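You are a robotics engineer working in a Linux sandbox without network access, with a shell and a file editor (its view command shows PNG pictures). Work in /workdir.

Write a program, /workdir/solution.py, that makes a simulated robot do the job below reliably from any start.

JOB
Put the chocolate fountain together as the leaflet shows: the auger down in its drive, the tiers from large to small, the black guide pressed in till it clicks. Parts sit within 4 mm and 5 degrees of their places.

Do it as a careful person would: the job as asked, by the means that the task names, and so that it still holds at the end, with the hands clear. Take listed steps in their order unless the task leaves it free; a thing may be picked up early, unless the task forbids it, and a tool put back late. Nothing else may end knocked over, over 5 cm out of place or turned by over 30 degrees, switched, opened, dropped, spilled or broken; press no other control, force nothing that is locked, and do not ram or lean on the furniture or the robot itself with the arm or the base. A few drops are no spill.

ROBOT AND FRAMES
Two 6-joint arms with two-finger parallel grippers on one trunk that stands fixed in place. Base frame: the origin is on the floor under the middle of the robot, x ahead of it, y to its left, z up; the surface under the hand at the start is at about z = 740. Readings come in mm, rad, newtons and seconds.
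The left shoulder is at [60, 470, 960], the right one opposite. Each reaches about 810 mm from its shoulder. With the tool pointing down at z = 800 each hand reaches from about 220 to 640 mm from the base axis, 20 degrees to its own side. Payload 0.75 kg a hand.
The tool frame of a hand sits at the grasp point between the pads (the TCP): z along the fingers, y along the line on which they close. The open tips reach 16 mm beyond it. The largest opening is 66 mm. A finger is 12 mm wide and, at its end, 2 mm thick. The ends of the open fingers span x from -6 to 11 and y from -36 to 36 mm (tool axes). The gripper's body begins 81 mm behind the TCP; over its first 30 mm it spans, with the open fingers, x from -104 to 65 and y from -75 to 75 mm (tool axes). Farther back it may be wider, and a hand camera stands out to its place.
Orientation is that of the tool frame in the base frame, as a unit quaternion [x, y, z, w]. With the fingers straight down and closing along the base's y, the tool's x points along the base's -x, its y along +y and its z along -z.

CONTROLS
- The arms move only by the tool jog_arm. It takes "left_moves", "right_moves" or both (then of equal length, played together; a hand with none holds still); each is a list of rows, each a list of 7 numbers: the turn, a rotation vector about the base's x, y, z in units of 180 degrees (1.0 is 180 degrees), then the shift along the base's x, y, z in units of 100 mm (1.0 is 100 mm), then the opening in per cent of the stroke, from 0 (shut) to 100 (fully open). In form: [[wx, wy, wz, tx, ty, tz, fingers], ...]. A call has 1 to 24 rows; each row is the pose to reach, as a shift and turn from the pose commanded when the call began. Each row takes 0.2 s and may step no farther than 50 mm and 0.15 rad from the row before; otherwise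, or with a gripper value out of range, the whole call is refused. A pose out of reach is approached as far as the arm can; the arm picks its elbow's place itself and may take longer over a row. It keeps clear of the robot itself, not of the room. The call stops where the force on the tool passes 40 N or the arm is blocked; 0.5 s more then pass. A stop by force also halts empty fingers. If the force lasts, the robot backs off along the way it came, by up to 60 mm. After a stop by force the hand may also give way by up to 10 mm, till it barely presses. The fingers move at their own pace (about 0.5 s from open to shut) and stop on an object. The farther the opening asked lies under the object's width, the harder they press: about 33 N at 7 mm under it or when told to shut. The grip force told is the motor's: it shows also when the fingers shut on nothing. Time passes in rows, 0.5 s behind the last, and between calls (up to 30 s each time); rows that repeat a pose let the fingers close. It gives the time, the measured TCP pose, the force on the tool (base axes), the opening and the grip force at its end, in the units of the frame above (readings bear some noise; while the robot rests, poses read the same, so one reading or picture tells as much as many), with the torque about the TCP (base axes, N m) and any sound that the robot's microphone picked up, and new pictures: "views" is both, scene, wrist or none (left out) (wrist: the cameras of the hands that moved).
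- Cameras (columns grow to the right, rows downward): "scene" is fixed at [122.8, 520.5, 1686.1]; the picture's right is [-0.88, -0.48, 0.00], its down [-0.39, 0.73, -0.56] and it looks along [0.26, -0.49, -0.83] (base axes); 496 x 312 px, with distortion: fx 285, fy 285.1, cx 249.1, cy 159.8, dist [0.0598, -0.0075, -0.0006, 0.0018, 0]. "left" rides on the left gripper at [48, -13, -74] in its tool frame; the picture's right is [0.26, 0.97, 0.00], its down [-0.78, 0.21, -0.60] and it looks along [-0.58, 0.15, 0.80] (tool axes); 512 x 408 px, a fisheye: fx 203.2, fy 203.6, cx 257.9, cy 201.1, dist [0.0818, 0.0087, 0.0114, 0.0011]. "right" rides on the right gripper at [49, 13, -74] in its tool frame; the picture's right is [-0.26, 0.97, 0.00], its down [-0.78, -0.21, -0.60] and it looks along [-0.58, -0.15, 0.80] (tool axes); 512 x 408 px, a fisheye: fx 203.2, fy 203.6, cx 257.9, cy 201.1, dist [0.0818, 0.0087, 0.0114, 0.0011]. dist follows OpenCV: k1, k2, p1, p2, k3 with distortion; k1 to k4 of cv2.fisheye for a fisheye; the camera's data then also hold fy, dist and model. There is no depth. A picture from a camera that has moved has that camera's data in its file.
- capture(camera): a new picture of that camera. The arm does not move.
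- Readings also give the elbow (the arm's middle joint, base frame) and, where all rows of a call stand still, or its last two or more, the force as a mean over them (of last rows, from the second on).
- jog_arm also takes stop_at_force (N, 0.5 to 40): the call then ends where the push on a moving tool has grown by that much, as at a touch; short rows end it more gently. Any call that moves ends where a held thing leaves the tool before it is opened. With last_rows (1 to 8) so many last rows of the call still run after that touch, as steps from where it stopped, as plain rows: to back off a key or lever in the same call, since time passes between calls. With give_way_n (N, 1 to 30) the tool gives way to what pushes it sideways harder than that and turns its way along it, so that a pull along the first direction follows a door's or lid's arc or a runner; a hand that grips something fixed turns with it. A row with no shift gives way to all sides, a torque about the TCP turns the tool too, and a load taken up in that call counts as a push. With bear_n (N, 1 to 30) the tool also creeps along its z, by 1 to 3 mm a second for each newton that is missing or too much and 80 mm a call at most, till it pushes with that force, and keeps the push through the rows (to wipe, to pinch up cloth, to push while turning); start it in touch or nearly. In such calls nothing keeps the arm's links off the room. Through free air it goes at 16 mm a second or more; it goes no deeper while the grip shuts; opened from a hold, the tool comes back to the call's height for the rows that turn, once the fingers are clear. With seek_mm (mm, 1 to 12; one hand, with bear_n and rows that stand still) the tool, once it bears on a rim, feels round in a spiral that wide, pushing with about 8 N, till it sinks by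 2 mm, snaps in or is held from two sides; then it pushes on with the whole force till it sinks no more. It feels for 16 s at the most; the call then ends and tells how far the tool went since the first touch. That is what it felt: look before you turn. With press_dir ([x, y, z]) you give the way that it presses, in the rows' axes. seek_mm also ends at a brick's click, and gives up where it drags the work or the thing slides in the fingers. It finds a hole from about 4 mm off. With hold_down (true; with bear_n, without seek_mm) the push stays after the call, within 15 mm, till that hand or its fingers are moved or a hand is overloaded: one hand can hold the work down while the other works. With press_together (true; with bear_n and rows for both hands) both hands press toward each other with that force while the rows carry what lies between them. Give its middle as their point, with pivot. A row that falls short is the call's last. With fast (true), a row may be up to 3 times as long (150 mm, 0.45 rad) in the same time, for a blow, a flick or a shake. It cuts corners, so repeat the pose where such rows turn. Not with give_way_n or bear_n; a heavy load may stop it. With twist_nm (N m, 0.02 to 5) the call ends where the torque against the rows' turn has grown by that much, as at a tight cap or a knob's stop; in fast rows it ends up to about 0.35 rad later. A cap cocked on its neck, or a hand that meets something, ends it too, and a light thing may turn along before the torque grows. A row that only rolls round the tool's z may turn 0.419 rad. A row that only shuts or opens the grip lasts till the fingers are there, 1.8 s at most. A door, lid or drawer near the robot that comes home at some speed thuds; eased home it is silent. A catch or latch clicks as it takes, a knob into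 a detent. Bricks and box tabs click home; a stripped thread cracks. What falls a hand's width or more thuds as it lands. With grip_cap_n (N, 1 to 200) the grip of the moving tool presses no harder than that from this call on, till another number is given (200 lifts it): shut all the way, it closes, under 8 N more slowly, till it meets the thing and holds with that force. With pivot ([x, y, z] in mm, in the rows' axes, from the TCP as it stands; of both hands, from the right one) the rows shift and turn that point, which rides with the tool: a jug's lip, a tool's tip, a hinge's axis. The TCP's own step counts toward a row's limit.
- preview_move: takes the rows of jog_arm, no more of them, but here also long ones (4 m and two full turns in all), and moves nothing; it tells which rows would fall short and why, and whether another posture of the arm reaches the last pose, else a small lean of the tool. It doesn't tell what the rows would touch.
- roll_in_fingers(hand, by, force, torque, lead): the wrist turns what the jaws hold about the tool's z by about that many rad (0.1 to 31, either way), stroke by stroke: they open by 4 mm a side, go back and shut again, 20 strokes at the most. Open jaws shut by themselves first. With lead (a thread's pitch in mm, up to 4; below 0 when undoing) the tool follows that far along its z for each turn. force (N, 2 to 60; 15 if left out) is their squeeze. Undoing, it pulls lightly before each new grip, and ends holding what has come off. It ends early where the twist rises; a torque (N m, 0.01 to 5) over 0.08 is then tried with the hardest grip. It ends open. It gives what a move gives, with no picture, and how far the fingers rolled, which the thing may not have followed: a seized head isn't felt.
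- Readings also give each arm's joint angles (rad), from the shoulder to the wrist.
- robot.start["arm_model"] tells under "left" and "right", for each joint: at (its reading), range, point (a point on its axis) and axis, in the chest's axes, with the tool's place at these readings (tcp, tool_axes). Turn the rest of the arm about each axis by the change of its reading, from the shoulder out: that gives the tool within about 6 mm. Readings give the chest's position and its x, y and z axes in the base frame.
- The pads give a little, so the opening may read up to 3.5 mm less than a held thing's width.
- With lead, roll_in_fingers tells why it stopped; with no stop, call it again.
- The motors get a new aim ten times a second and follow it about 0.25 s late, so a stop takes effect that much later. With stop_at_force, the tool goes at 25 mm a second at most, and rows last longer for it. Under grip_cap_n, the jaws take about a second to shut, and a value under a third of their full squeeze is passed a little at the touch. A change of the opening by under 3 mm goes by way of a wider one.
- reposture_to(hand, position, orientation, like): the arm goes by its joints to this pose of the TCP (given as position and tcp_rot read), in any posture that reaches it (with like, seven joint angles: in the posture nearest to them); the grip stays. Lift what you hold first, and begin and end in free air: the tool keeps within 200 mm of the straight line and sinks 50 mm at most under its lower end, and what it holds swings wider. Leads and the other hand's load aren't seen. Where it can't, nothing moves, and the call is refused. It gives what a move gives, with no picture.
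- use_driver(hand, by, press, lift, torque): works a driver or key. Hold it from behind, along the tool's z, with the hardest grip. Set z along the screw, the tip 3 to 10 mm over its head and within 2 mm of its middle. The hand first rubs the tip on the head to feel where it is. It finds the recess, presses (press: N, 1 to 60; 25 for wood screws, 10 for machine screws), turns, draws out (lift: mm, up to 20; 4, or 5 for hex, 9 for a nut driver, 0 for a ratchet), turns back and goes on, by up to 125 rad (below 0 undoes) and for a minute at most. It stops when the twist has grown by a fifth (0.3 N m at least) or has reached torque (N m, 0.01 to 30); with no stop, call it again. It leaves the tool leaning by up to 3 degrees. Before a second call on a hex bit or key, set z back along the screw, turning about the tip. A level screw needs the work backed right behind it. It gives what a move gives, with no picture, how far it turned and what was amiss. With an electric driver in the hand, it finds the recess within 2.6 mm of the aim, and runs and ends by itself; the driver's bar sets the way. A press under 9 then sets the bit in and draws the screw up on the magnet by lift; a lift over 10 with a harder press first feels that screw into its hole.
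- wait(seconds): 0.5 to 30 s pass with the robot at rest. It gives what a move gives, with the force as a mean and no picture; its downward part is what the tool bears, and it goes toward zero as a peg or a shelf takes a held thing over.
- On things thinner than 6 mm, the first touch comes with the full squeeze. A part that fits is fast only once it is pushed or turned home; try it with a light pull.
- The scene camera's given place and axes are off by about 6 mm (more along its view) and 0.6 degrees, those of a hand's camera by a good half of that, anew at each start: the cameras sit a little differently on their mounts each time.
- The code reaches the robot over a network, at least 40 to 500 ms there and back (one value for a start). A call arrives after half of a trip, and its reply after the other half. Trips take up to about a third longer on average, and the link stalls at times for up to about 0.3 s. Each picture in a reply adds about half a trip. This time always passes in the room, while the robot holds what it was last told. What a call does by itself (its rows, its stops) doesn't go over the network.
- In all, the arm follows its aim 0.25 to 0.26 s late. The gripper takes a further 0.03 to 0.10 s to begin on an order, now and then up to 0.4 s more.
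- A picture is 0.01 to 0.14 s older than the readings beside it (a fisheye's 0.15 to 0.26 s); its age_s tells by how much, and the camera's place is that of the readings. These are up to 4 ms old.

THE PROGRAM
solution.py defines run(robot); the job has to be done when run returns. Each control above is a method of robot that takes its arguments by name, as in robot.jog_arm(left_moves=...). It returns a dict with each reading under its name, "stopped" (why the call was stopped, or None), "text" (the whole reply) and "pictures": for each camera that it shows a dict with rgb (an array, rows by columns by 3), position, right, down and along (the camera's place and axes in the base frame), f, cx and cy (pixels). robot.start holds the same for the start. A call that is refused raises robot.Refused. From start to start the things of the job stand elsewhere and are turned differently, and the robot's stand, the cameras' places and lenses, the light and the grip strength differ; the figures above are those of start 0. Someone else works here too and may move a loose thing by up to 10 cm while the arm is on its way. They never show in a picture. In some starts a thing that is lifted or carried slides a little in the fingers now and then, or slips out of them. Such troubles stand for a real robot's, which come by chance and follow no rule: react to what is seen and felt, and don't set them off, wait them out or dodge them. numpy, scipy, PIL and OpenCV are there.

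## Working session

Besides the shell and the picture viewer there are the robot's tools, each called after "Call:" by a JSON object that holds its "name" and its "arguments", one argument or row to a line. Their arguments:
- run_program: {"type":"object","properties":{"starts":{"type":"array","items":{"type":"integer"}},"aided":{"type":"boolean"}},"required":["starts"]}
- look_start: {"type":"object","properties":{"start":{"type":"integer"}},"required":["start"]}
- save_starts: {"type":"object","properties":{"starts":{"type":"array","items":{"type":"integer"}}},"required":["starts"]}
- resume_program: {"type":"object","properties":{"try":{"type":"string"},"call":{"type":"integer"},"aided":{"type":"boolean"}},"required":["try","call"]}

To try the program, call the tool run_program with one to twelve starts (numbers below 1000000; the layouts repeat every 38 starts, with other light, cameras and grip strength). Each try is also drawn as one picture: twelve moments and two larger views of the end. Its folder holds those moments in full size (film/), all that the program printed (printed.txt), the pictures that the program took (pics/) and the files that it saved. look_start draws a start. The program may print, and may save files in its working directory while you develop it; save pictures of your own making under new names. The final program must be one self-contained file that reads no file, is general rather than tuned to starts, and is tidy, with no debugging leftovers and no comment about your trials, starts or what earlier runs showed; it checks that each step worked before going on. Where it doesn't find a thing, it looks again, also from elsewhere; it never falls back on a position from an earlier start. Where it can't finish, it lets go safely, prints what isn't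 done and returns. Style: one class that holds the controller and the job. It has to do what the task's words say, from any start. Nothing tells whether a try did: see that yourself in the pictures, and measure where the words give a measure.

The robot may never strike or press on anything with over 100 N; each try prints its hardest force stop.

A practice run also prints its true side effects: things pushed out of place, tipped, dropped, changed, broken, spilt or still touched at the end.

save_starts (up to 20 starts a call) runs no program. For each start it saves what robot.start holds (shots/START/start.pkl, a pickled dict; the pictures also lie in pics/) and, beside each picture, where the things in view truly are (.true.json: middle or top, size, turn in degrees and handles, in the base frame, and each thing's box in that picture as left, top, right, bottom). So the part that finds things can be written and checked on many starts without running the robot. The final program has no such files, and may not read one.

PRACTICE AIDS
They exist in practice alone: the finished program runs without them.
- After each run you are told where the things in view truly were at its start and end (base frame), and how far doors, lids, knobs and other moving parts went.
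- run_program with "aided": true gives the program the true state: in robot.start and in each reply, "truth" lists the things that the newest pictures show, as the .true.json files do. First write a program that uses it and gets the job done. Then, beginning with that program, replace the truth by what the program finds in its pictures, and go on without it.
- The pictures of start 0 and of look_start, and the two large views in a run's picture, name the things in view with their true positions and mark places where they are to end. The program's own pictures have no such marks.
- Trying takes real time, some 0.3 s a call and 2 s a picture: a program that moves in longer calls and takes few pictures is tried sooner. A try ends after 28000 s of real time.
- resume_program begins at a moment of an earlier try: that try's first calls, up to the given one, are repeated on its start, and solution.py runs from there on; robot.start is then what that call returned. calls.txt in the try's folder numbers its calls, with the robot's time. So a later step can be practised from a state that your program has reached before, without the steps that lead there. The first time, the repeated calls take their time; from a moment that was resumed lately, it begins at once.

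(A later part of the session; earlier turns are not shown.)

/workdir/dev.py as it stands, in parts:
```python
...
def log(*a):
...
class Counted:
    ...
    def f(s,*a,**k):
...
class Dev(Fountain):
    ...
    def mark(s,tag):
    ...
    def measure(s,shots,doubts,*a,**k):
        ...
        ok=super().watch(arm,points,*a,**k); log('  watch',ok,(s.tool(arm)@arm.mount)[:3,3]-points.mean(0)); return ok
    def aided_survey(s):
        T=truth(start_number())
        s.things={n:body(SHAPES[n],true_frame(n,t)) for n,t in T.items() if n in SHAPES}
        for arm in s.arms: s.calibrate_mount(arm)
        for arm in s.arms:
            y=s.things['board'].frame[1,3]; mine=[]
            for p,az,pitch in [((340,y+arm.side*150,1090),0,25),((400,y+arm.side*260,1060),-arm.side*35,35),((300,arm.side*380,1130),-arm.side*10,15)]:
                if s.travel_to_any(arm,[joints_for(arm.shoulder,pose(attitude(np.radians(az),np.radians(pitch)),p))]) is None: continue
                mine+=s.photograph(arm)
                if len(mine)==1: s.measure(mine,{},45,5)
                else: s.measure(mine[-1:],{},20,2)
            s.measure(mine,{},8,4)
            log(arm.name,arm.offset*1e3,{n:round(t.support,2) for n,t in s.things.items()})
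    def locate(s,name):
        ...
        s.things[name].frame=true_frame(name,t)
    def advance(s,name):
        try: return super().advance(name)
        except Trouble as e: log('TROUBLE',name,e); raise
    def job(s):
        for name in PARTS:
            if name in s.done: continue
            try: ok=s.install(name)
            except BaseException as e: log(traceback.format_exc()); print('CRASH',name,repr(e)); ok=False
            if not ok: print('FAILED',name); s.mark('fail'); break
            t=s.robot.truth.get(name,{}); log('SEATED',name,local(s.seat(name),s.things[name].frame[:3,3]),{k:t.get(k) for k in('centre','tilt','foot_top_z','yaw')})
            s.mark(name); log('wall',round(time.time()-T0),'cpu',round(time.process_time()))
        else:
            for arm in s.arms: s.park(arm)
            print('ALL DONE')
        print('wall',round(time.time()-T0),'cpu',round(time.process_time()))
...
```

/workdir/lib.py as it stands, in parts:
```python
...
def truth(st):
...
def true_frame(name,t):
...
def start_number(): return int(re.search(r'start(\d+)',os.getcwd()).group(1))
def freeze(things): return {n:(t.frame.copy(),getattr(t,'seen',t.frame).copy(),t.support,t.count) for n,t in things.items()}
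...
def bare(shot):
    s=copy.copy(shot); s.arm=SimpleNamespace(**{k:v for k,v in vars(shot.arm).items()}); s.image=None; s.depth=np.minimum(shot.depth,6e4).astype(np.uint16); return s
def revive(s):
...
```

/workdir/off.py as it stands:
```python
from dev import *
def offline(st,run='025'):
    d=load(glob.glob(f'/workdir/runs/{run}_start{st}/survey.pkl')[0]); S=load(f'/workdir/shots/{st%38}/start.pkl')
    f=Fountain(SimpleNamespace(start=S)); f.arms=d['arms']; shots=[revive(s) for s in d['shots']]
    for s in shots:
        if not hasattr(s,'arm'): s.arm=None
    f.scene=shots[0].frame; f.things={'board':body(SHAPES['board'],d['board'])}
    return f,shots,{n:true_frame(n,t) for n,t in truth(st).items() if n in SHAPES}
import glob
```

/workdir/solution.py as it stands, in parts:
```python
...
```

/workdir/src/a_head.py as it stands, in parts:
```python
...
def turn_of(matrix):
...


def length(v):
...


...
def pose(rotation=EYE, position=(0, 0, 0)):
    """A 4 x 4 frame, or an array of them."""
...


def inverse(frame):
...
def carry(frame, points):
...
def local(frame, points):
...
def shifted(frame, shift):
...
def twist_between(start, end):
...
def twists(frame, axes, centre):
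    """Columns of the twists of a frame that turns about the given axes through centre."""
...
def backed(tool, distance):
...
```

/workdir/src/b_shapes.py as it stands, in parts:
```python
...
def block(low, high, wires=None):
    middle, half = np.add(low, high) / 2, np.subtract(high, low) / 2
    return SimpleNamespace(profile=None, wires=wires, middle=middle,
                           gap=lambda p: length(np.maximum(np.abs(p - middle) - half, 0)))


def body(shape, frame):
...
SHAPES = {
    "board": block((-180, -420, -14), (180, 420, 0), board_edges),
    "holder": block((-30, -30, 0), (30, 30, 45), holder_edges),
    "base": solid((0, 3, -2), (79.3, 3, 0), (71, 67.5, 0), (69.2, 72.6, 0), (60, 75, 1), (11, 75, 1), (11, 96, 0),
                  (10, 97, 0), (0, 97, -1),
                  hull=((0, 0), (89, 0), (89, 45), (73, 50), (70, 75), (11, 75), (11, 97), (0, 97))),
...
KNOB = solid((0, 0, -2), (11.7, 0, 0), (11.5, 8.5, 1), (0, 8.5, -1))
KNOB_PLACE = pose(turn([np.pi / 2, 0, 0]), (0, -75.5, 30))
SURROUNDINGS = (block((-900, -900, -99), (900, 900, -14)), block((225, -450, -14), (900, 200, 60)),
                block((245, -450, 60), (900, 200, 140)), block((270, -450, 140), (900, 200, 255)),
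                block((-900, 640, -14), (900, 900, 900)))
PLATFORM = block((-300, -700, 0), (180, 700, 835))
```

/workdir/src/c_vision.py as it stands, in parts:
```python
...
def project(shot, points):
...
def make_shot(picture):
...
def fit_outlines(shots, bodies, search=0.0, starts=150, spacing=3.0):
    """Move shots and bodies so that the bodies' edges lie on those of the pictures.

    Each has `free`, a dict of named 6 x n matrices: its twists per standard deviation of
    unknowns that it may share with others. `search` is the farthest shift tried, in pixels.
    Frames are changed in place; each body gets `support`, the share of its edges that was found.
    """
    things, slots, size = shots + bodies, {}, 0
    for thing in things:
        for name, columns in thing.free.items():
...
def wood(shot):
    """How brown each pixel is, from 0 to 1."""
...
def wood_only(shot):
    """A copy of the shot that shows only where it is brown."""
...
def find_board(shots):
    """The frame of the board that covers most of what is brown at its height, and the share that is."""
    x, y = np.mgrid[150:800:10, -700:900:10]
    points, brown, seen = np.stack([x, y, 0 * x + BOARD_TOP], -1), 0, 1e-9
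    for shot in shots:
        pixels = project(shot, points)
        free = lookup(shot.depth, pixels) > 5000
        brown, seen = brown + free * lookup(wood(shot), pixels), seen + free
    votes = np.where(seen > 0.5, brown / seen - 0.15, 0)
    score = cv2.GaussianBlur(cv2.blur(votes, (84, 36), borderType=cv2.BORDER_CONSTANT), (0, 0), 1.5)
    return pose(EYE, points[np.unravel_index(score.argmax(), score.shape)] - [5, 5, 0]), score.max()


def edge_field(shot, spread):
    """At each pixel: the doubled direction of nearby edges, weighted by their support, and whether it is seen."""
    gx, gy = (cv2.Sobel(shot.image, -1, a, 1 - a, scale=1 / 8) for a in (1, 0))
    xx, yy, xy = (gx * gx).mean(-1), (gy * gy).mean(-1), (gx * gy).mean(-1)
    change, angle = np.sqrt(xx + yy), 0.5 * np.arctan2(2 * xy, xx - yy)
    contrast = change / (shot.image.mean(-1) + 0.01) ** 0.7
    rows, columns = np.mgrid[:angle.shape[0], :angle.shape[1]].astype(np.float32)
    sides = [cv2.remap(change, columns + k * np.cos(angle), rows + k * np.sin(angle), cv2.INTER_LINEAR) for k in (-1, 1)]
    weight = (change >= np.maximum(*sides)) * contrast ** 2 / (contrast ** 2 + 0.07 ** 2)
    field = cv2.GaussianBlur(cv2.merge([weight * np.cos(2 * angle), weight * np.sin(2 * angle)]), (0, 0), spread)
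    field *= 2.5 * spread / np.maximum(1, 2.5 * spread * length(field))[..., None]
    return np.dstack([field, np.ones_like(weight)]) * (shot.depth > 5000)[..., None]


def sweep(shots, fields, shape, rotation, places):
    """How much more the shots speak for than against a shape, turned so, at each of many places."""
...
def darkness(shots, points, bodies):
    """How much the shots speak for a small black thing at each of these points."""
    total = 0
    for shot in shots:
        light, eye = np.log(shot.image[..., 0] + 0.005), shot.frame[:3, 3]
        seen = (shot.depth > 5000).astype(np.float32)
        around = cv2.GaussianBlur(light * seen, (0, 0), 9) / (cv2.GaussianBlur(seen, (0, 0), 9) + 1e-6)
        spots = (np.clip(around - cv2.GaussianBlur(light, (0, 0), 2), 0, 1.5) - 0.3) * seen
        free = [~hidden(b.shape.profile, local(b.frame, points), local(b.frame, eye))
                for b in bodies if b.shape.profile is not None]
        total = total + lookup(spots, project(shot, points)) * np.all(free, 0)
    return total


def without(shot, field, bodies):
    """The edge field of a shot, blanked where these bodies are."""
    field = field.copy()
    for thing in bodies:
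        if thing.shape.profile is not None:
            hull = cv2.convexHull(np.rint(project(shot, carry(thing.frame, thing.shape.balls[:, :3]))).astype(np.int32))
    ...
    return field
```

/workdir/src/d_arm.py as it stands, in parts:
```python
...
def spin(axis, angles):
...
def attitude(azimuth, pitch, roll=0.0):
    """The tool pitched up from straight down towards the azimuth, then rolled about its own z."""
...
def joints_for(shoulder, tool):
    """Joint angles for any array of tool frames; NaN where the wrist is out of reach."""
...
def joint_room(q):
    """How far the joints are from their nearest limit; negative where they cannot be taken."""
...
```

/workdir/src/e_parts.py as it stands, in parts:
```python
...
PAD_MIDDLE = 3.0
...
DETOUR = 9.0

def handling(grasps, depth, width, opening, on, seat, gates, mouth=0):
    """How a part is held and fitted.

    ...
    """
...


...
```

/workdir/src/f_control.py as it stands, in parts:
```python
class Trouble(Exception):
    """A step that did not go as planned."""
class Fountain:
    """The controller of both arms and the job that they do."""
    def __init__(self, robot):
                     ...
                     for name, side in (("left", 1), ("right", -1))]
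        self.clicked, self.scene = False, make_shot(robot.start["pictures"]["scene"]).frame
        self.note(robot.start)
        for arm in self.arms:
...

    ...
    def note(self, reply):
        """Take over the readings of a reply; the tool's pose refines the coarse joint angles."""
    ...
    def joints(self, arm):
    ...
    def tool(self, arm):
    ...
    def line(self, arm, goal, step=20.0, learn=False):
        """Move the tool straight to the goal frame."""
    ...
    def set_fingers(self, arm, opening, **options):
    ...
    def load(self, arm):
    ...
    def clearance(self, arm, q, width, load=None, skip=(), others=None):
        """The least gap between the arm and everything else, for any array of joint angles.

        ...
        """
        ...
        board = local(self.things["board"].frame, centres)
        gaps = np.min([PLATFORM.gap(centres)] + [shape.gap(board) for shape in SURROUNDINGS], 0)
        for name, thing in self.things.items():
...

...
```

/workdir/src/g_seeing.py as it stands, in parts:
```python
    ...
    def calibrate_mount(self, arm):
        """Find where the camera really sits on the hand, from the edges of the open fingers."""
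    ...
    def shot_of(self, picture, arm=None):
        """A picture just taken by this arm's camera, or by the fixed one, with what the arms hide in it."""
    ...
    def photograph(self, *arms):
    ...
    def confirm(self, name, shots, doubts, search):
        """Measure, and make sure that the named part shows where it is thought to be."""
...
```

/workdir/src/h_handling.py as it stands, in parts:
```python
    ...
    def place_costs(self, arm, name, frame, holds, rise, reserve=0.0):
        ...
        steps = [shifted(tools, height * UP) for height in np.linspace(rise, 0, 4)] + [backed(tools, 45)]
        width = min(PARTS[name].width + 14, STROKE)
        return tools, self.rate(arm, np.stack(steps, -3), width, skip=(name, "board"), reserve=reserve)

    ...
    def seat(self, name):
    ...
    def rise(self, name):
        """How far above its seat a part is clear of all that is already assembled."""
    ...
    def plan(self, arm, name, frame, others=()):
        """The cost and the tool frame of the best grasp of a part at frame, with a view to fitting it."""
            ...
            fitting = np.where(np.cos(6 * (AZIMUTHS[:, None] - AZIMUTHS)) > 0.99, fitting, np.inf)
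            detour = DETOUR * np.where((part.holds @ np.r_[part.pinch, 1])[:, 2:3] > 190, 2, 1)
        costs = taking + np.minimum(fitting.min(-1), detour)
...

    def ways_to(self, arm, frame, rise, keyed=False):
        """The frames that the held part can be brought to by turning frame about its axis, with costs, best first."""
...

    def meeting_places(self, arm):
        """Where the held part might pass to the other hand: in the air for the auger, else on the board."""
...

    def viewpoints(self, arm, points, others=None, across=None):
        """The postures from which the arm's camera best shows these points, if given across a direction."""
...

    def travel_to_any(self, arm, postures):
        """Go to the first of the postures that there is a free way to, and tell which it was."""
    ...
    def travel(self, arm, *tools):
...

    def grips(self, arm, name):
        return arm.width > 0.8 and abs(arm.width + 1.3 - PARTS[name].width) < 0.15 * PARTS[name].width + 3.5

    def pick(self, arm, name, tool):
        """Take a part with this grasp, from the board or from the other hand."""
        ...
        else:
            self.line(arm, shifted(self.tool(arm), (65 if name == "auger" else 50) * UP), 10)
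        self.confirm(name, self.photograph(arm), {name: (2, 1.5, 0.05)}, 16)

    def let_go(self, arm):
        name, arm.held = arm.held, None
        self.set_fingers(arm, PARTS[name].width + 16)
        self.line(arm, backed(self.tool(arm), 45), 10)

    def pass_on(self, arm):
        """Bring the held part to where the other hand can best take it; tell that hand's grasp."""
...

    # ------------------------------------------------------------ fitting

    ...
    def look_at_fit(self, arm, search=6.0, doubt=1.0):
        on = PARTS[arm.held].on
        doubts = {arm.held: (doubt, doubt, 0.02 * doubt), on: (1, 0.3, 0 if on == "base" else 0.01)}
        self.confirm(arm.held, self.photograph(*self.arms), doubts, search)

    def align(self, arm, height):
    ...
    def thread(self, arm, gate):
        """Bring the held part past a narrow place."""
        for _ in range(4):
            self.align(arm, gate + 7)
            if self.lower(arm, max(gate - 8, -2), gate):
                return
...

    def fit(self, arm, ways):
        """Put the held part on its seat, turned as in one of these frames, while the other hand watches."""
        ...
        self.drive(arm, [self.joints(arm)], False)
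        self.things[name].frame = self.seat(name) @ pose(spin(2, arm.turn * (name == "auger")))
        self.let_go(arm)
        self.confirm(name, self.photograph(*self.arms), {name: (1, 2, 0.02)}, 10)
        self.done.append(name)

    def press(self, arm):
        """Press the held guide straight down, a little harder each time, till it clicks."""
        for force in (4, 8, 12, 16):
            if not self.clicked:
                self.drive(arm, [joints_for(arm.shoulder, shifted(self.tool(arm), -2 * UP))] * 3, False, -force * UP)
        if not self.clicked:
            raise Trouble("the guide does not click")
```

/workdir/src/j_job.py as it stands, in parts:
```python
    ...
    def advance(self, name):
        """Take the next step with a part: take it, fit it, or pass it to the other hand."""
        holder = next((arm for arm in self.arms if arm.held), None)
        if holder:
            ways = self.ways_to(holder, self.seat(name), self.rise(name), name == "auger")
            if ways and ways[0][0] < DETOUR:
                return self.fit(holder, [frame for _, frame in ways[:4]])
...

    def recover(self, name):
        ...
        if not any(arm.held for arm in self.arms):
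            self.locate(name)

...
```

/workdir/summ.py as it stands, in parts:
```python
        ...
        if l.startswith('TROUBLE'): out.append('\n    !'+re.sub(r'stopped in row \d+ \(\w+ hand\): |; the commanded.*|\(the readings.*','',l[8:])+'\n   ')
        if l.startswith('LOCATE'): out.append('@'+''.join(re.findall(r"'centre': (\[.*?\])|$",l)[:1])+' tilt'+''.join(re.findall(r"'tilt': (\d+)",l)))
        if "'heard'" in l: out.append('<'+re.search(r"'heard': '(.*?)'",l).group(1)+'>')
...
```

```bash
cd /workdir && cat > src/i_survey.py <<'E'

    # ------------------------------------------------------------ finding the things

    def overlook(self, arm, x, y, z, azimuth, pitch):
        """Shots from a pose over this arm's half of the board, or from as near to that as it can get."""
        place = carry(self.things["board"].frame, (x, y * arm.side, z))
        places = place + np.linspace(0, 0.5, 11)[:, None] * (arm.shoulder - place) * [1, 1, 0]
        q = joints_for(arm.shoulder, pose(attitude(-arm.side * np.radians(azimuth), np.radians(pitch)), places))
        arm.opening = STROKE
        return [] if self.travel_to_any(arm, q[joint_room(q) > 0.15]) is None else self.photograph(arm)

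    def look_round(self, stray=0.0):
        """Shots of the whole board by both hands, from the usual poses or so far astray of them."""
        shots = []
        for view in OVERLOOKS:
            for arm in self.arms:
                shots += self.overlook(arm, *(view + stray * self.random.uniform(-1, 1, 5) * [50, 60, 0, 20, 8]))
            shots.append(self.shot_of(self.robot.capture(camera="scene")["pictures"]["scene"]))
        return shots

    def fit_board(self, shots):
        """Fit the board and the arms' joint offsets to the outline of the wood."""
        woods = [wood_only(shot) for shot in shots]
        self.measure([shot for shot in woods if shot.arm is None], {"board": (20, 0, 0.03)}, 20, 0.5)
        for arm in self.arms:
            self.measure([shot for shot in woods if shot.arm is arm], {"board": (0.1, 0, 0)}, 45, 5)
        self.measure(woods, {"board": (8, 0, 0.01)}, 12, 4)
        self.measure(shots, {"board": (3, 0, 0.005)}, 0, 2)
        return self.things["board"].support > 0.55

    def free_places(self, name, step, beyond):
        """A grid over the board and so far beyond it, but for where other things stand."""
        x, y = np.mgrid[-180 - beyond:181 + beyond:step, -420 - beyond:421 + beyond:step].reshape(2, -1)
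        places = carry(self.things["board"].frame, np.c_[x, y, 0 * x])
        for other, thing in self.things.items():
            if other not in (name, "board") and thing.frame[2, 2] > 0.9:
                places = places[length(local(thing.frame, places)[:, :2]) > thing.shape.radius + 8]
        return places

    def find(self, name, shots):
        """Look for a thing that stands upright anywhere on the board."""
        board, shape, places = self.things["board"].frame, SHAPES[name], self.free_places(name, 5, 10)
        others = list(self.things.values())
        scores = sweep(shots, [edge_field(shot, 1.5, others) for shot in shots], shape, board[:3, :3], places)
        if name == "guide":
            scores += 15 * darkness(shots, places + 14 * UP, others) - 15
        if scores.max() > 8:
            self.things[name] = body(shape, pose(board[:3, :3], places[scores.argmax()]))
            if name == "holder" and "auger" not in self.done:
                self.things["auger"] = body(SHAPES["auger"], shifted(self.things[name].frame, 4 * UP))

    def find_knob(self, shots):
        """Turn the base so that its knob lies where the shots show it: its drive is turned likewise."""
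        base = self.things["base"]
        frames = base.frame @ pose(spin(2, np.radians(np.arange(0, 360, 2)))) @ KNOB_PLACE
        scores = darkness(shots, frames[:, :3, 3] + 6 * frames[:, :3, 2], self.things.values())
        knob = body(KNOB, frames[(np.roll(scores, 1) + scores + np.roll(scores, -1)).argmax()])
        for thing in shots + [base]:
            thing.free = {}
        knob.free = {"turn": 0.06 * twists(knob.frame, UP, base.frame[:3, 3])}
        fit_outlines(shots, [knob, base], 3)
        base.frame = pose((knob.frame @ inverse(KNOB_PLACE))[:3, :3], base.frame[:3, 3])
        return knob.support > 0.4 and knob.count > 8

    def find_things(self, shots):
        """Find whatever is not known yet, and fit all loose things and the arms' joint offsets together."""
        hands = [shot for shot in shots if shot.arm]

        def refine(doubt, search):
            loose = [name for name in self.things if name not in self.done or len(self.done) == 1]
            self.measure(shots, {name: (doubt, 0, 0.003 * doubt * (SHAPES[name].profile is None)) for name in loose},
                         search, doubt)

        for name in SEARCH_ORDER:
            if name not in self.things:
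                self.find(name, hands)
            if name in ("large", "guide"):
                refine(3, 4)
        refine(1.5, 0)
        for name in SEARCH_ORDER + ("auger",):
            if name in self.things and name not in self.done[1:] and self.things[name].support < 0.4:
                del self.things[name]
        self.keyed = self.keyed or "base" in self.things and self.find_knob(hands)

    def survey(self):
        """Find all things that are not assembled yet, and look again from elsewhere while any is missing."""
        self.keep_out = (OVER_BOARD,)
        self.things = {name: thing for name, thing in self.things.items() if name in self.done + ["board"]}
        for attempt in range(3):
            shots = self.look_round(min(attempt, 1))
            if self.fit_board(shots):
                self.find_things(shots)
            if self.keyed and len(self.things) == len(SHAPES):
                break
        self.keep_out = ()

    def begin(self):
        pictures = self.robot.start["pictures"]
        for arm in self.arms:
            self.calibrate_mount(arm)
        shots = [self.shot_of(pictures["scene"])] + [self.shot_of(pictures[arm.name], arm) for arm in self.arms]
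        self.things["board"] = body(SHAPES["board"], find_board(shots))
        self.survey()
E
python - <<'E'
import re
def sub(f,a,b,n=1):
    s=open(f).read(); assert a in s,(f,a); open(f,'w').write(s.replace(a,b) if n==0 else s.replace(a,b,n))
C='src/c_vision.py'
s=open(C).read(); i=s.index('\n\ndef without'); open(C,'w').write(s[:i])
sub(C,'''def edge_field(shot, spread):
    """At each pixel: the doubled direction of nearby edges, weighted by their support, and whether it is seen."""''','''def edge_field(shot, spread, known):
    """At each pixel: the doubled direction of nearby edges, weighted by their support, and whether it is seen.

    The edges of the known bodies are left out.
    """''')
sub(C,'''    return np.dstack([field, np.ones_like(weight)]) * (shot.depth > 5000)[..., None]
''','''    field = np.dstack([field, np.ones_like(weight)])
    for thing in known:
        if thing.shape.profile is not None:
            skin = project(shot, carry(thing.frame, thing.shape.balls[:, :3]))
            cv2.fillConvexPoly(field, cv2.convexHull(np.rint(skin).astype(np.int32)), (0, 0, 0.3))
    return field * (shot.depth > 5000)[..., None]
''')
sub(C,'''spots = (np.clip(around - cv2.GaussianBlur(light, (0, 0), 2), 0, 1.5) - 0.3) * seen''','''spots = (np.clip(around - cv2.GaussianBlur(light, (0, 0), 2), 0, 1.5) - 0.3) * seen''')
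sub(C,'''covers most of what is brown at its height, and the share that is."""''','''covers most of what is brown at its height."""''')
sub(C,''' - [5, 5, 0]), score.max()''',''' - [5, 5, 0])''')
B='src/b_shapes.py'
sub(B,'''    return SimpleNamespace(profile=None, wires=wires, middle=middle,''','''    return SimpleNamespace(profile=None, wires=wires, middle=middle, radius=length(half[:2]),''')
sub(B,'''PLATFORM =''','''OVER_BOARD = block((-200, -440, 0), (300, 440, 215))
PLATFORM =''')
P='src/e_parts.py'
s=open(P).read(); i=s.index('def handling')
open(P,'w').write(s[:i]+'''def handling(grasps, depth, on, seat, gates, mouth=0):
    """How a part is held and fitted.

    Each grasp is (radius, height, width, pitch, roll): the fingers close there, `depth` beyond the TCP.
    The part sits `seat` above the foot of the one it goes `on`. Its opening, at the height `mouth`, has to pass
    a narrow place at each of the `gates`, which are heights above that seat.
    """
    radii, heights, widths, pitches, rolls = np.array(grasps, float).T
    rotations, pinch = attitude(0.0, np.radians(pitches), np.radians(rolls)), np.array([PAD_MIDDLE, 0, depth])
    return SimpleNamespace(holds=pose(rotations, np.c_[-radii, 0 * radii, heights] - rotations @ pinch), pinch=pinch,
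                           heights=heights, widths=widths, opening=min(widths.max() + 24, STROKE),
                           on=on, seat=seat, gates=gates, mouth=UP * mouth)


def across(height, width, *pitches):
    return [(0, height, width, pitch, 0) for pitch in pitches]


PARTS = {
    "basin": handling([(86, 26, 2, 44, 90), (86, 26, 2, 44, -90)], 4, "base", 75, [22]),
    "column": handling(across(137, 37.6, 45, 55, 65, 75, 85), 2, "basin", 2.5, [19]),
    "auger": handling(across(201, 8, 70, 80, 90, 100) + across(135, 22, 60, 75, 90), 7, "column", 5, [180, 162.5, 13]),
    "large": handling(across(36.7, 50.2, 45, 53, 60, 66), 4, "column", 51, [110, 40.5], 24),
    "middle": handling(across(32.7, 44.2, 45, 53, 60, 65), 4, "column", 95.5, [69, 36.3], 20),
    "small": handling(across(29.5, 38.2, 45, 53, 60, 64), 4, "column", 135, [33], 17),
    "crown": handling(across(24, 53.8, 45, 53, 60), 4, "column", 173, [12]),
    "guide": handling(across(29, 16, 35, 45, 53, 60), 7, "crown", 9, [30, 9]),
}
SEARCH_ORDER = ("base", "basin", "large", "holder", "column", "middle", "small", "crown", "guide")
OVERLOOKS = np.array([(50, 310, 310, 80, 20), (-110, 330, 330, 35, 10), (-130, 130, 340, 22, 13)])
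''')
F='src/f_control.py'
sub(F,'''        self.clicked, self.scene = False, make_shot(robot.start["pictures"]["scene"]).frame
''','''        self.clicked, self.keyed, self.keep_out = False, False, ()
        self.scene = make_shot(robot.start["pictures"]["scene"]).frame
''')
sub(F,"for shape in SURROUNDINGS]","for shape in SURROUNDINGS + self.keep_out]")
H='src/h_handling.py'
sub(H,"width = min(PARTS[name].width + 14, STROKE)","width = min(PARTS[name].widths[0] + 14, STROKE)")
sub(H,'''            detour = DETOUR * np.where((part.holds @ np.r_[part.pinch, 1])[:, 2:3] > 190, 2, 1)''','''            detour = DETOUR * np.where(part.heights[:, None] > 190, 2, 1)''')
sub(H,'''    def grips(self, arm, name):
        return arm.width > 0.8 and abs(arm.width + 1.3 - PARTS[name].width) < 0.15 * PARTS[name].width + 3.5
''','''    def span(self, arm, name):
        """How wide a part is where the arm grips it."""
        part = PARTS[name]
        return part.widths[np.abs(part.heights - local(arm.grip, part.pinch)[2]).argmin()]

    def grips(self, arm, name):
        span = self.span(arm, name)
        return arm.width > 0.8 and abs(arm.width + 1.3 - span) < 0.15 * span + 3.5
''')
sub(H,"self.set_fingers(arm, PARTS[name].width + 16)","self.set_fingers(arm, self.span(arm, name) + 16)")
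sub(H,'''        on = PARTS[arm.held].on
        doubts = {arm.held: (doubt, doubt, 0.02 * doubt), on: (1, 0.3, 0 if on == "base" else 0.01)}
''','''        doubts = {arm.held: (doubt, doubt, 0.02 * doubt), PARTS[arm.held].on: (1, 0.1, 0)}
''')
J='src/j_job.py'
sub(J,"            self.locate(name)","            self.survey()")
sub(J,'''        holder = next((arm for arm in self.arms if arm.held), None)
''','''        holder = next((arm for arm in self.arms if arm.held), None)
        if name not in self.things or "base" not in self.things:
            raise Trouble(f"the {name} or the base is nowhere to be seen")
''')
E
python - <<'E'
s=open('/workdir/dev.py').read()
i=s.index('    def aided_survey'); j=s.index('    def advance')
s=s[:i]+'''    def look_round(s,*a):
        shots=super().look_round(*a); s.nsurvey=getattr(s,'nsurvey',0)+1
        pickle.dump(dict(shots=[bare(x) for x in shots],arms=s.arms,things=freeze(s.things),done=s.done,scene=s.scene,truth=dict(s.robot.truth)),open(f'survey{s.nsurvey}.pkl','wb')); return shots
    def survey(s):
        super().survey(); T={n:true_frame(n,t) for n,t in (s.robot.truth or truth(start_number())).items() if n in SHAPES}
        log('SURVEY',s.nsurvey,'keyed',s.keyed,'yaw %.1f'%(57*twist_between(T['base'],s.things['base'].frame)[5]) if 'base' in s.things else '','missing',[n for n in SHAPES if n not in s.things],*[f"{n[:4]} {length(t.frame[:3,3]-T[n][:3,3]):.0f}:{t.support:.2f}" for n,t in s.things.items() if n in T])
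'''+s[j:]
open('/workdir/dev.py','w').write(s)
s=open('/workdir/lib.py').read()
s=s.replace("s.arm=SimpleNamespace(**{k:v for k,v in vars(shot.arm).items()});","s.arm=shot.arm and SimpleNamespace(**vars(shot.arm));")
open('/workdir/lib.py','w').write(s)
s=open('/workdir/summ.py').read()
s=s.replace('''        if l.startswith('LOCATE')''','''        if l.startswith('SURVEY'): out.append('S'+l.split()[1]+(' unkeyed' if 'False' in l else '')+''.join(re.findall(r"missing (\\[.+?\\])",l.replace('[]','')))+' '.join(['']+[f'{a}{b}' for a,b in re.findall(r"(\\w+) (\\d+):",l) if int(b)>12]+[f'yaw{y}' for y in re.findall(r"yaw (\\S+)",l) if abs(float(y))>2.5]))
        if l.startswith('LOCATE')''')
open('/workdir/summ.py','w').write(s)
E
cat > t1.py <<'E'
from off import *
import sys
for st in eval(sys.argv[1]):
    t0=time.time(); f,shots,T=offline(st,sys.argv[2] if len(sys.argv)>2 else '025'); shots=shots[3:]
    ok=f.fit_board(shots); f.find_things(shots)
    E={n:twist_between(T[n],t.frame) for n,t in f.things.items()}; m=np.median([e[:2] for e in E.values()],0)
    print(st,ok,f.keyed,'yaw %.1f'%(E['base'][5]*57),round(time.time()-t0,1),m,*[f"{n[:3]} {length(e[:2]-m):.1f}:{f.things[n].support:.2f}" for n,e in E.items()])
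E
python t1.py "range(12)"
```

```text
0 True True yaw 0.4 11.1 [-1.5 -3.2] boa 0.8:0.86 bas 0.6:0.69 bas 1.3:0.78 lar 0.6:0.67 hol 0.9:0.80 aug 1.1:0.61 col 0.8:0.68 mid 1.2:0.63 sma 1.0:0.65 cro 1.8:0.76 gui 4.7:0.73
1 True True yaw 0.4 11.2 [5.7 2.9] boa 0.2:0.83 bas 2.2:0.70 bas 4.6:0.78 lar 2.1:0.68 hol 2.5:0.78 aug 2.9:0.61 col 2.3:0.76 mid 1.3:0.67 sma 1.7:0.69 cro 3.0:0.76 gui 2.4:0.74
2 True True yaw -0.6 10.7 [ 1.8 -0.1] boa 0.7:0.85 bas 1.1:0.68 bas 0.7:0.73 lar 0.7:0.60 hol 0.3:0.72 aug 1.0:0.58 col 0.2:0.70 mid 0.8:0.60 sma 0.6:0.61 cro 0.4:0.66 gui 2.9:0.64
3 True True yaw 0.8 9.9 [0.2 2.2] boa 0.6:0.88 bas 1.5:0.70 bas 4.4:0.78 lar 4.2:0.69 hol 3.3:0.77 aug 3.7:0.55 col 1.9:0.79 mid 1.2:0.66 sma 2.6:0.64 cro 3.1:0.80 gui 1.4:0.73
4 True True yaw -0.6 9.6 [-6.7 -0.2] boa 1.2:0.85 bas 1.6:0.67 bas 1.7:0.82 lar 0.7:0.67 hol 0.7:0.78 aug 1.0:0.55 col 2.6:0.76 mid 1.7:0.63 sma 0.3:0.62 cro 2.0:0.70 gui 3.1:0.78
5 True True yaw 0.1 9.5 [-4.7  3.8] boa 1.9:0.89 bas 0.7:0.73 bas 3.6:0.81 lar 3.1:0.71 hol 2.8:0.74 aug 3.6:0.67 col 2.5:0.78 mid 1.7:0.73 sma 3.1:0.71 cro 2.0:0.79 gui 5.3:0.74
6 True True yaw -0.9 8.8 [ 0.6 -7.7] boa 0.1:0.83 bas 1.0:0.65 bas 1.3:0.79 lar 2.0:0.66 hol 1.2:0.77 aug 0.5:0.59 col 0.6:0.78 mid 0.5:0.61 sma 1.3:0.60 cro 1.7:0.71 gui 3.1:0.76
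7 True True yaw 0.8 9.0 [-0.1  1. ] boa 0.5:0.81 bas 1.3:0.72 bas 2.9:0.82 lar 1.8:0.66 hol 2.0:0.75 aug 3.0:0.60 mid 0.4:0.63 sma 1.3:0.66 cro 1.0:0.79 gui 4.2:0.70
8 True True yaw -0.1 9.7 [-3.4  1.9] boa 0.7:0.90 bas 0.6:0.69 bas 1.4:0.82 lar 1.4:0.72 hol 2.2:0.80 aug 2.4:0.59 col 0.2:0.84 mid 0.3:0.71 sma 0.9:0.73 cro 2.2:0.79 gui 2.3:0.74
9 True True yaw 0.4 9.3 [-6.6  0.2] boa 0.6:0.88 bas 1.1:0.70 bas 1.5:0.77 lar 0.2:0.69 hol 0.8:0.67 aug 1.3:0.57 col 0.9:0.74 mid 0.9:0.66 sma 1.0:0.66 cro 1.1:0.79 gui 2.7:0.74
10 True True yaw 0.7 9.7 [ 3.6 -1.1] boa 1.2:0.88 bas 0.2:0.74 bas 1.7:0.80 lar 1.0:0.66 hol 0.5:0.77 aug 0.9:0.62 col 0.6:0.79 mid 0.2:0.67 sma 1.0:0.72 cro 0.9:0.75 gui 3.4:0.77
11 True True yaw 0.4 10.4 [1.8 0.5] boa 0.6:0.80 bas 2.4:0.69 bas 3.8:0.77 lar 3.4:0.66 hol 3.6:0.77 aug 4.0:0.47 col 2.8:0.79 mid 0.0:0.61 sma 1.5:0.59 cro 3.3:0.71 gui 3.3:0.74
```

```bash
cd /workdir && cat > src/j_job.py <<'E'

    # ------------------------------------------------------------ the job

    def advance(self, name):
        """Take the next step with a part: take it, fit it, or pass it to the other hand."""
        holder = next((arm for arm in self.arms if arm.held), None)
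        if name not in self.things or "base" not in self.things:
            raise Trouble(f"the {name} or the base is nowhere to be seen")
        if holder:
            ways = self.ways_to(holder, self.seat(name), self.rise(name), name == "auger")
            if ways and ways[0][0] < DETOUR:
                return self.fit(holder, [frame for _, frame in ways[:4]])
            self.pass_on(holder)
            if not holder.held:
                return None
        takers = [arm for arm in self.arms if arm is not holder]
        plans = [self.plan(arm, name, self.things[name].frame, [self.joints(holder)] if holder else []) for arm in takers]
        best = np.argmin([cost for cost, _ in plans])
        if plans[best][1] is None:
            raise Trouble(f"the {name} is out of reach")
        return self.pick(takers[best], name, plans[best][1])

    def draw_back(self, arm):
        """Open an empty hand that is shut, and take it up and away from whatever it is near."""
        if arm.opening == 0:
            self.set_fingers(arm, min(arm.width + 24, STROKE))
        for back, up in ((50, 0), (30, 0), (0, 120), (0, 60)):
            goal = shifted(backed(self.tool(arm), back), up * UP)
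            q = joints_for(arm.shoulder, np.array([self.tool(arm), goal]))
            gaps = self.clearance(arm, q, arm.width)
            if joint_room(q[1]) > 0 and np.abs(q[1] - q[0]).max() < 0.8 and gaps[1] > min(gaps[0], 15) and (
                    gaps[0] < 20 if back else goal[2, 3] < BOARD_TOP + 300):
                self.line(arm, goal, 12)

    def recover(self, name):
        """After a mishap: draw a held part clear, or draw the empty hands back and look for the part."""
        self.note(self.robot.wait(seconds=1.0))
        for arm in self.arms:
            if arm.held and not self.grips(arm, name):
                arm.held = None
        for arm in self.arms:
            if not arm.held:
                self.draw_back(arm)
        for arm in self.arms:
            if arm.held:
                self.lift(arm, 0)
                return self.measure(self.photograph(arm), {name: (3, 3, 0.1)}, 20)
        if name not in self.things or not self.over_seat(name) or not self.inspect(name):
            self.survey()

    def install(self, name):
        mishaps, upset = 0, False
        for _ in range(30):
            try:
                if upset:
                    self.recover(name)
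                else:
                    self.advance(name)
                upset = False
            except (Trouble, self.robot.Refused) as trouble:
                print(f"{name}: {trouble}")
                mishaps, upset = mishaps + 1, True
            if name in self.done or mishaps > 6:
                break
        return name in self.done

    def finish(self):
        """Set down what is still held and take both hands clear."""
        for step in (self.set_down, self.draw_back, self.park):
            for arm in self.arms:
                try:
                    step(arm)
                except (Trouble, self.robot.Refused) as trouble:
                    print(f"while clearing the {arm.name} hand: {trouble}")

    def run(self):
        try:
            self.begin()
        except (Trouble, self.robot.Refused) as trouble:
            print(f"survey: {trouble}")
        for name in PARTS:
            if not self.install(name):
                break
        self.finish()
        left = [name for name in PARTS if name not in self.done]
        print("Not fitted: " + ", ".join(left) if left else "The fountain is assembled and its guide has clicked.")


def run(robot):
    Fountain(robot).run()
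E
python - <<'E'
def sub(f,a,b,n=1):
    s=open(f).read(); assert a in s,(f,a); open(f,'w').write(s.replace(a,b) if n==0 else s.replace(a,b,n))
H='/workdir/src/h_handling.py'
sub(H,'''            self.line(arm, shifted(self.tool(arm), (65 if name == "auger" else 50) * UP), 10)
        self.confirm(name, self.photograph(arm), {name: (2, 1.5, 0.05)}, 16)
''','''            self.lift(arm, 65 if name == "auger" else 50)
        self.confirm(name, self.photograph(arm), {name: (2, 1.5, 0.05)}, 16)

    def over_seat(self, name):
        """Whether a part is on the axis of the fountain, or over it."""
        return "base" in self.things and length((self.things[name].frame - self.things["base"].frame)[:2, 3]) < 20

    def lift(self, arm, height):
        """Raise the held part by so much, or clear of the fountain if it is on it."""
        if self.over_seat(arm.held):
            height = self.rise(arm.held) - self.miss(arm)[2]
        if height > 10:
            self.line(arm, shifted(self.tool(arm), height * UP), 10)
''')
s=open(H).read(); i=s.index('    def pass_on'); j=s.index('    # ------------------------------------------------------------ fitting')
s=s[:i]+'''    def bring(self, arm, frames, lift):
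        """Carry the held part to just above the first of these frames that it can get to, and tell which."""
        if not frames:
            raise Trouble(f"no place to bring the {arm.held} to")
        frame = frames[self.travel(arm, *[shifted(f, lift * UP) @ inverse(arm.grip) for f in frames])]
        self.confirm(arm.held, self.photograph(arm), {arm.held: (1, 1, 0.03)}, 10)
        return frame

    def put_on_board(self, arm, frames):
        name, frame = arm.held, self.bring(arm, frames, 40)
        self.line(arm, shifted(frame, 10 * UP) @ inverse(arm.grip), 8)
        self.line(arm, shifted(frame, -4 * UP) @ inverse(arm.grip), 3)
        self.things[name].frame = pose(frame[:3, :3], np.r_[(self.tool(arm) @ arm.grip)[:2, 3], frame[2, 3]])
        self.let_go(arm)
        self.confirm(name, self.photograph(arm), {name: (2, 0.3, 0.002)}, 10)
        self.line(arm, shifted(self.tool(arm), 30 * UP))

    def reachable(self, arm, places, count):
        """For each place, so many frames that the held part can be brought to there, with their costs."""
        for place in places:
            for cost, frame in self.ways_to(arm, place, 40)[:3 * count:3]:
                above = joints_for(arm.shoulder, shifted(frame, 40 * UP) @ inverse(arm.grip))
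                if self.clearance(arm, above, arm.width, self.load(arm), others=[]) > 12:
                    yield cost, frame

    def pass_on(self, arm):
        """Bring the held part to where the other hand can best take it: the auger in the air, the rest on the board."""
        name, other, options = arm.held, self.other(arm), []
        places = MEETING_PLACES if name == "auger" else self.board_places(name, self.arms)
        for cost, frame in self.reachable(arm, places, 3 if name == "auger" else 1):
            others = [joints_for(arm.shoulder, frame @ inverse(arm.grip))] if name == "auger" else []
            options.append((cost + self.plan(other, name, frame, others)[0], frame))
        frames = [frame for cost, frame in sorted(options, key=lambda option: option[0]) if np.isfinite(cost)][:4]
        if name == "auger":
            self.bring(arm, frames, 0)
        else:
            self.put_on_board(arm, frames)

    def set_down(self, arm):
        """Leave a held part on the board; the auger, which cannot stand, is laid flat."""
        if arm.held:
            self.lift(arm, 0)
            places = self.board_places(arm.held, [arm])
            if arm.held == "auger":
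                places = [place @ lying("auger", yaw) for place in places for yaw in (0, np.pi / 2, -np.pi / 2)]
            self.put_on_board(arm, [frame for _, frame in self.reachable(arm, places, 1)])

'''+s[j:]
i=s.index('    def meeting_places'); j=s.index('    def viewpoints')
s=s[:i]+'''    def board_places(self, name, arms):
        """Free places on the board for a part to stand, near to these arms."""
        board = self.things["board"].frame
        spots = carry(board, [(x, y, 0) for x in range(-170, 171, 15) for y in range(-400, 401, 15)])
        gaps = np.min([175 - np.abs(local(board, spots)[:, 0])]
                      + [thing.shape.gap(local(thing.frame, spots + UP * height)) - 12 for height in (5, 40, 110)
                         for other, thing in self.things.items() if other not in ("board", name)], 0)
        gaps -= SHAPES[name].radius
        reach = np.max([length(spots - arm.shoulder) for arm in arms], 0)
        costs, places = np.where(gaps > 3, reach - 2 * np.minimum(gaps, 50), np.inf), []
        while len(places) < 10 and np.isfinite(costs).any():
            places.append(pose(EYE, spots[costs.argmin()]))
            costs[length(spots - places[-1][:3, 3]) < 40] = np.inf
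        return places

'''+s[j:]
open(H,'w').write(s)
sub(H,'''        self.things[name].frame = self.seat(name) @ pose(spin(2, arm.turn * (name == "auger")))
        self.let_go(arm)
        self.confirm(name, self.photograph(*self.arms), {name: (1, 2, 0.02)}, 10)
        self.done.append(name)
''','''        self.things[name].frame = self.seat(name) @ pose(spin(2, arm.turn * (name == "auger")))
        self.let_go(arm)
        if not self.inspect(name) or name not in self.done:
            raise Trouble(f"the {name} does not sit in its place")

    def inspect(self, name):
        """Tell whether a loose part shows on the fountain; it counts as done if it sits right there."""
        thing, shots = self.things[name], self.photograph(*self.arms)
        self.measure(shots, {name: (1, 3, 0.03)}, 12)
        miss = inverse(self.seat(name)) @ thing.frame
        upright = miss[2, 2] > np.cos(np.radians(4))
        if thing.support > 0.35 and upright and length(miss[:3, 3]) < 4 and (self.clicked or name != "guide"):
            thing.frame = self.seat(name) @ pose(spin(2, turn_of(miss[:3, :3])[2]))
            self.done.append(name)
        return thing.support > 0.35
''')
sub(H,'''        for _ in range(4):
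            self.align(arm, gate + 7)
''','''        for _ in range(4):
            self.align(arm, gate + 7)
''')
P='/workdir/src/e_parts.py'
open(P,'a').write('''MEETING_PLACES = [pose(EYE, (x, y, z)) for x in (330, 410) for y in (-90, 0, 90) for z in (900, 960)]


def lying(name, yaw):
    """The frame of a long part that lies with its middle over the origin and its top towards the yaw."""
    shape = SHAPES[name]
    return pose(spin(2, yaw) @ spin(1, np.pi / 2), shape.radius * UP) @ pose(EYE, -shape.middle)
''')
s=open('/workdir/dev.py').read()
i=s.index('    def job(s)')
s=s[:i]+'''    def inspect(s,name):
        ok=super().inspect(name); M=inverse(s.seat(name))@s.things[name].seen; log('  INSPECT',name,name in s.done,M[:3,3],'tilt %.1f sup %.2f/%d'%(np.degrees(np.arccos(min(1,M[2,2]))),s.things[name].support,s.things[name].count)); return ok
    def recover(s,name):
        log('recover',name,s.robot.n)
        try: return super().recover(name)
        except Trouble as e: log('TROUBLE',name,'(recover)',e); raise
    def install(s,name):
        try: ok=super().install(name)
        except BaseException as e: log(traceback.format_exc()); log('TROUBLE',name,'CRASH',repr(e)); print('CRASH',name,repr(e)); ok=False
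        if not ok: log('TROUBLE',name,'FAILED'); s.mark('fail'); return ok
        t=s.robot.truth.get(name,{}); log('SEATED',name,{k:t.get(k) for k in('centre','tilt','foot_top_z','yaw')})
        s.mark(name); log('wall',round(time.time()-T0),'cpu',round(time.process_time())); return ok
T0=time.time()
'''
open('/workdir/dev.py','w').write(s)
E
cat > devsol.py <<'E'
import sys; sys.path.insert(0,'/workdir')
from dev import *
def run(robot):
    Dev(robot).run()
E
cat > build.sh <<'E'
cd /workdir; cat src/[a-z]_*.py > solution.py; python -m pyflakes solution.py 2>/dev/null; python -c "import solution"; wc -l solution.py
E
sh build.sh; cp devsol.py solution.py
```

```text
1399 solution.py
```

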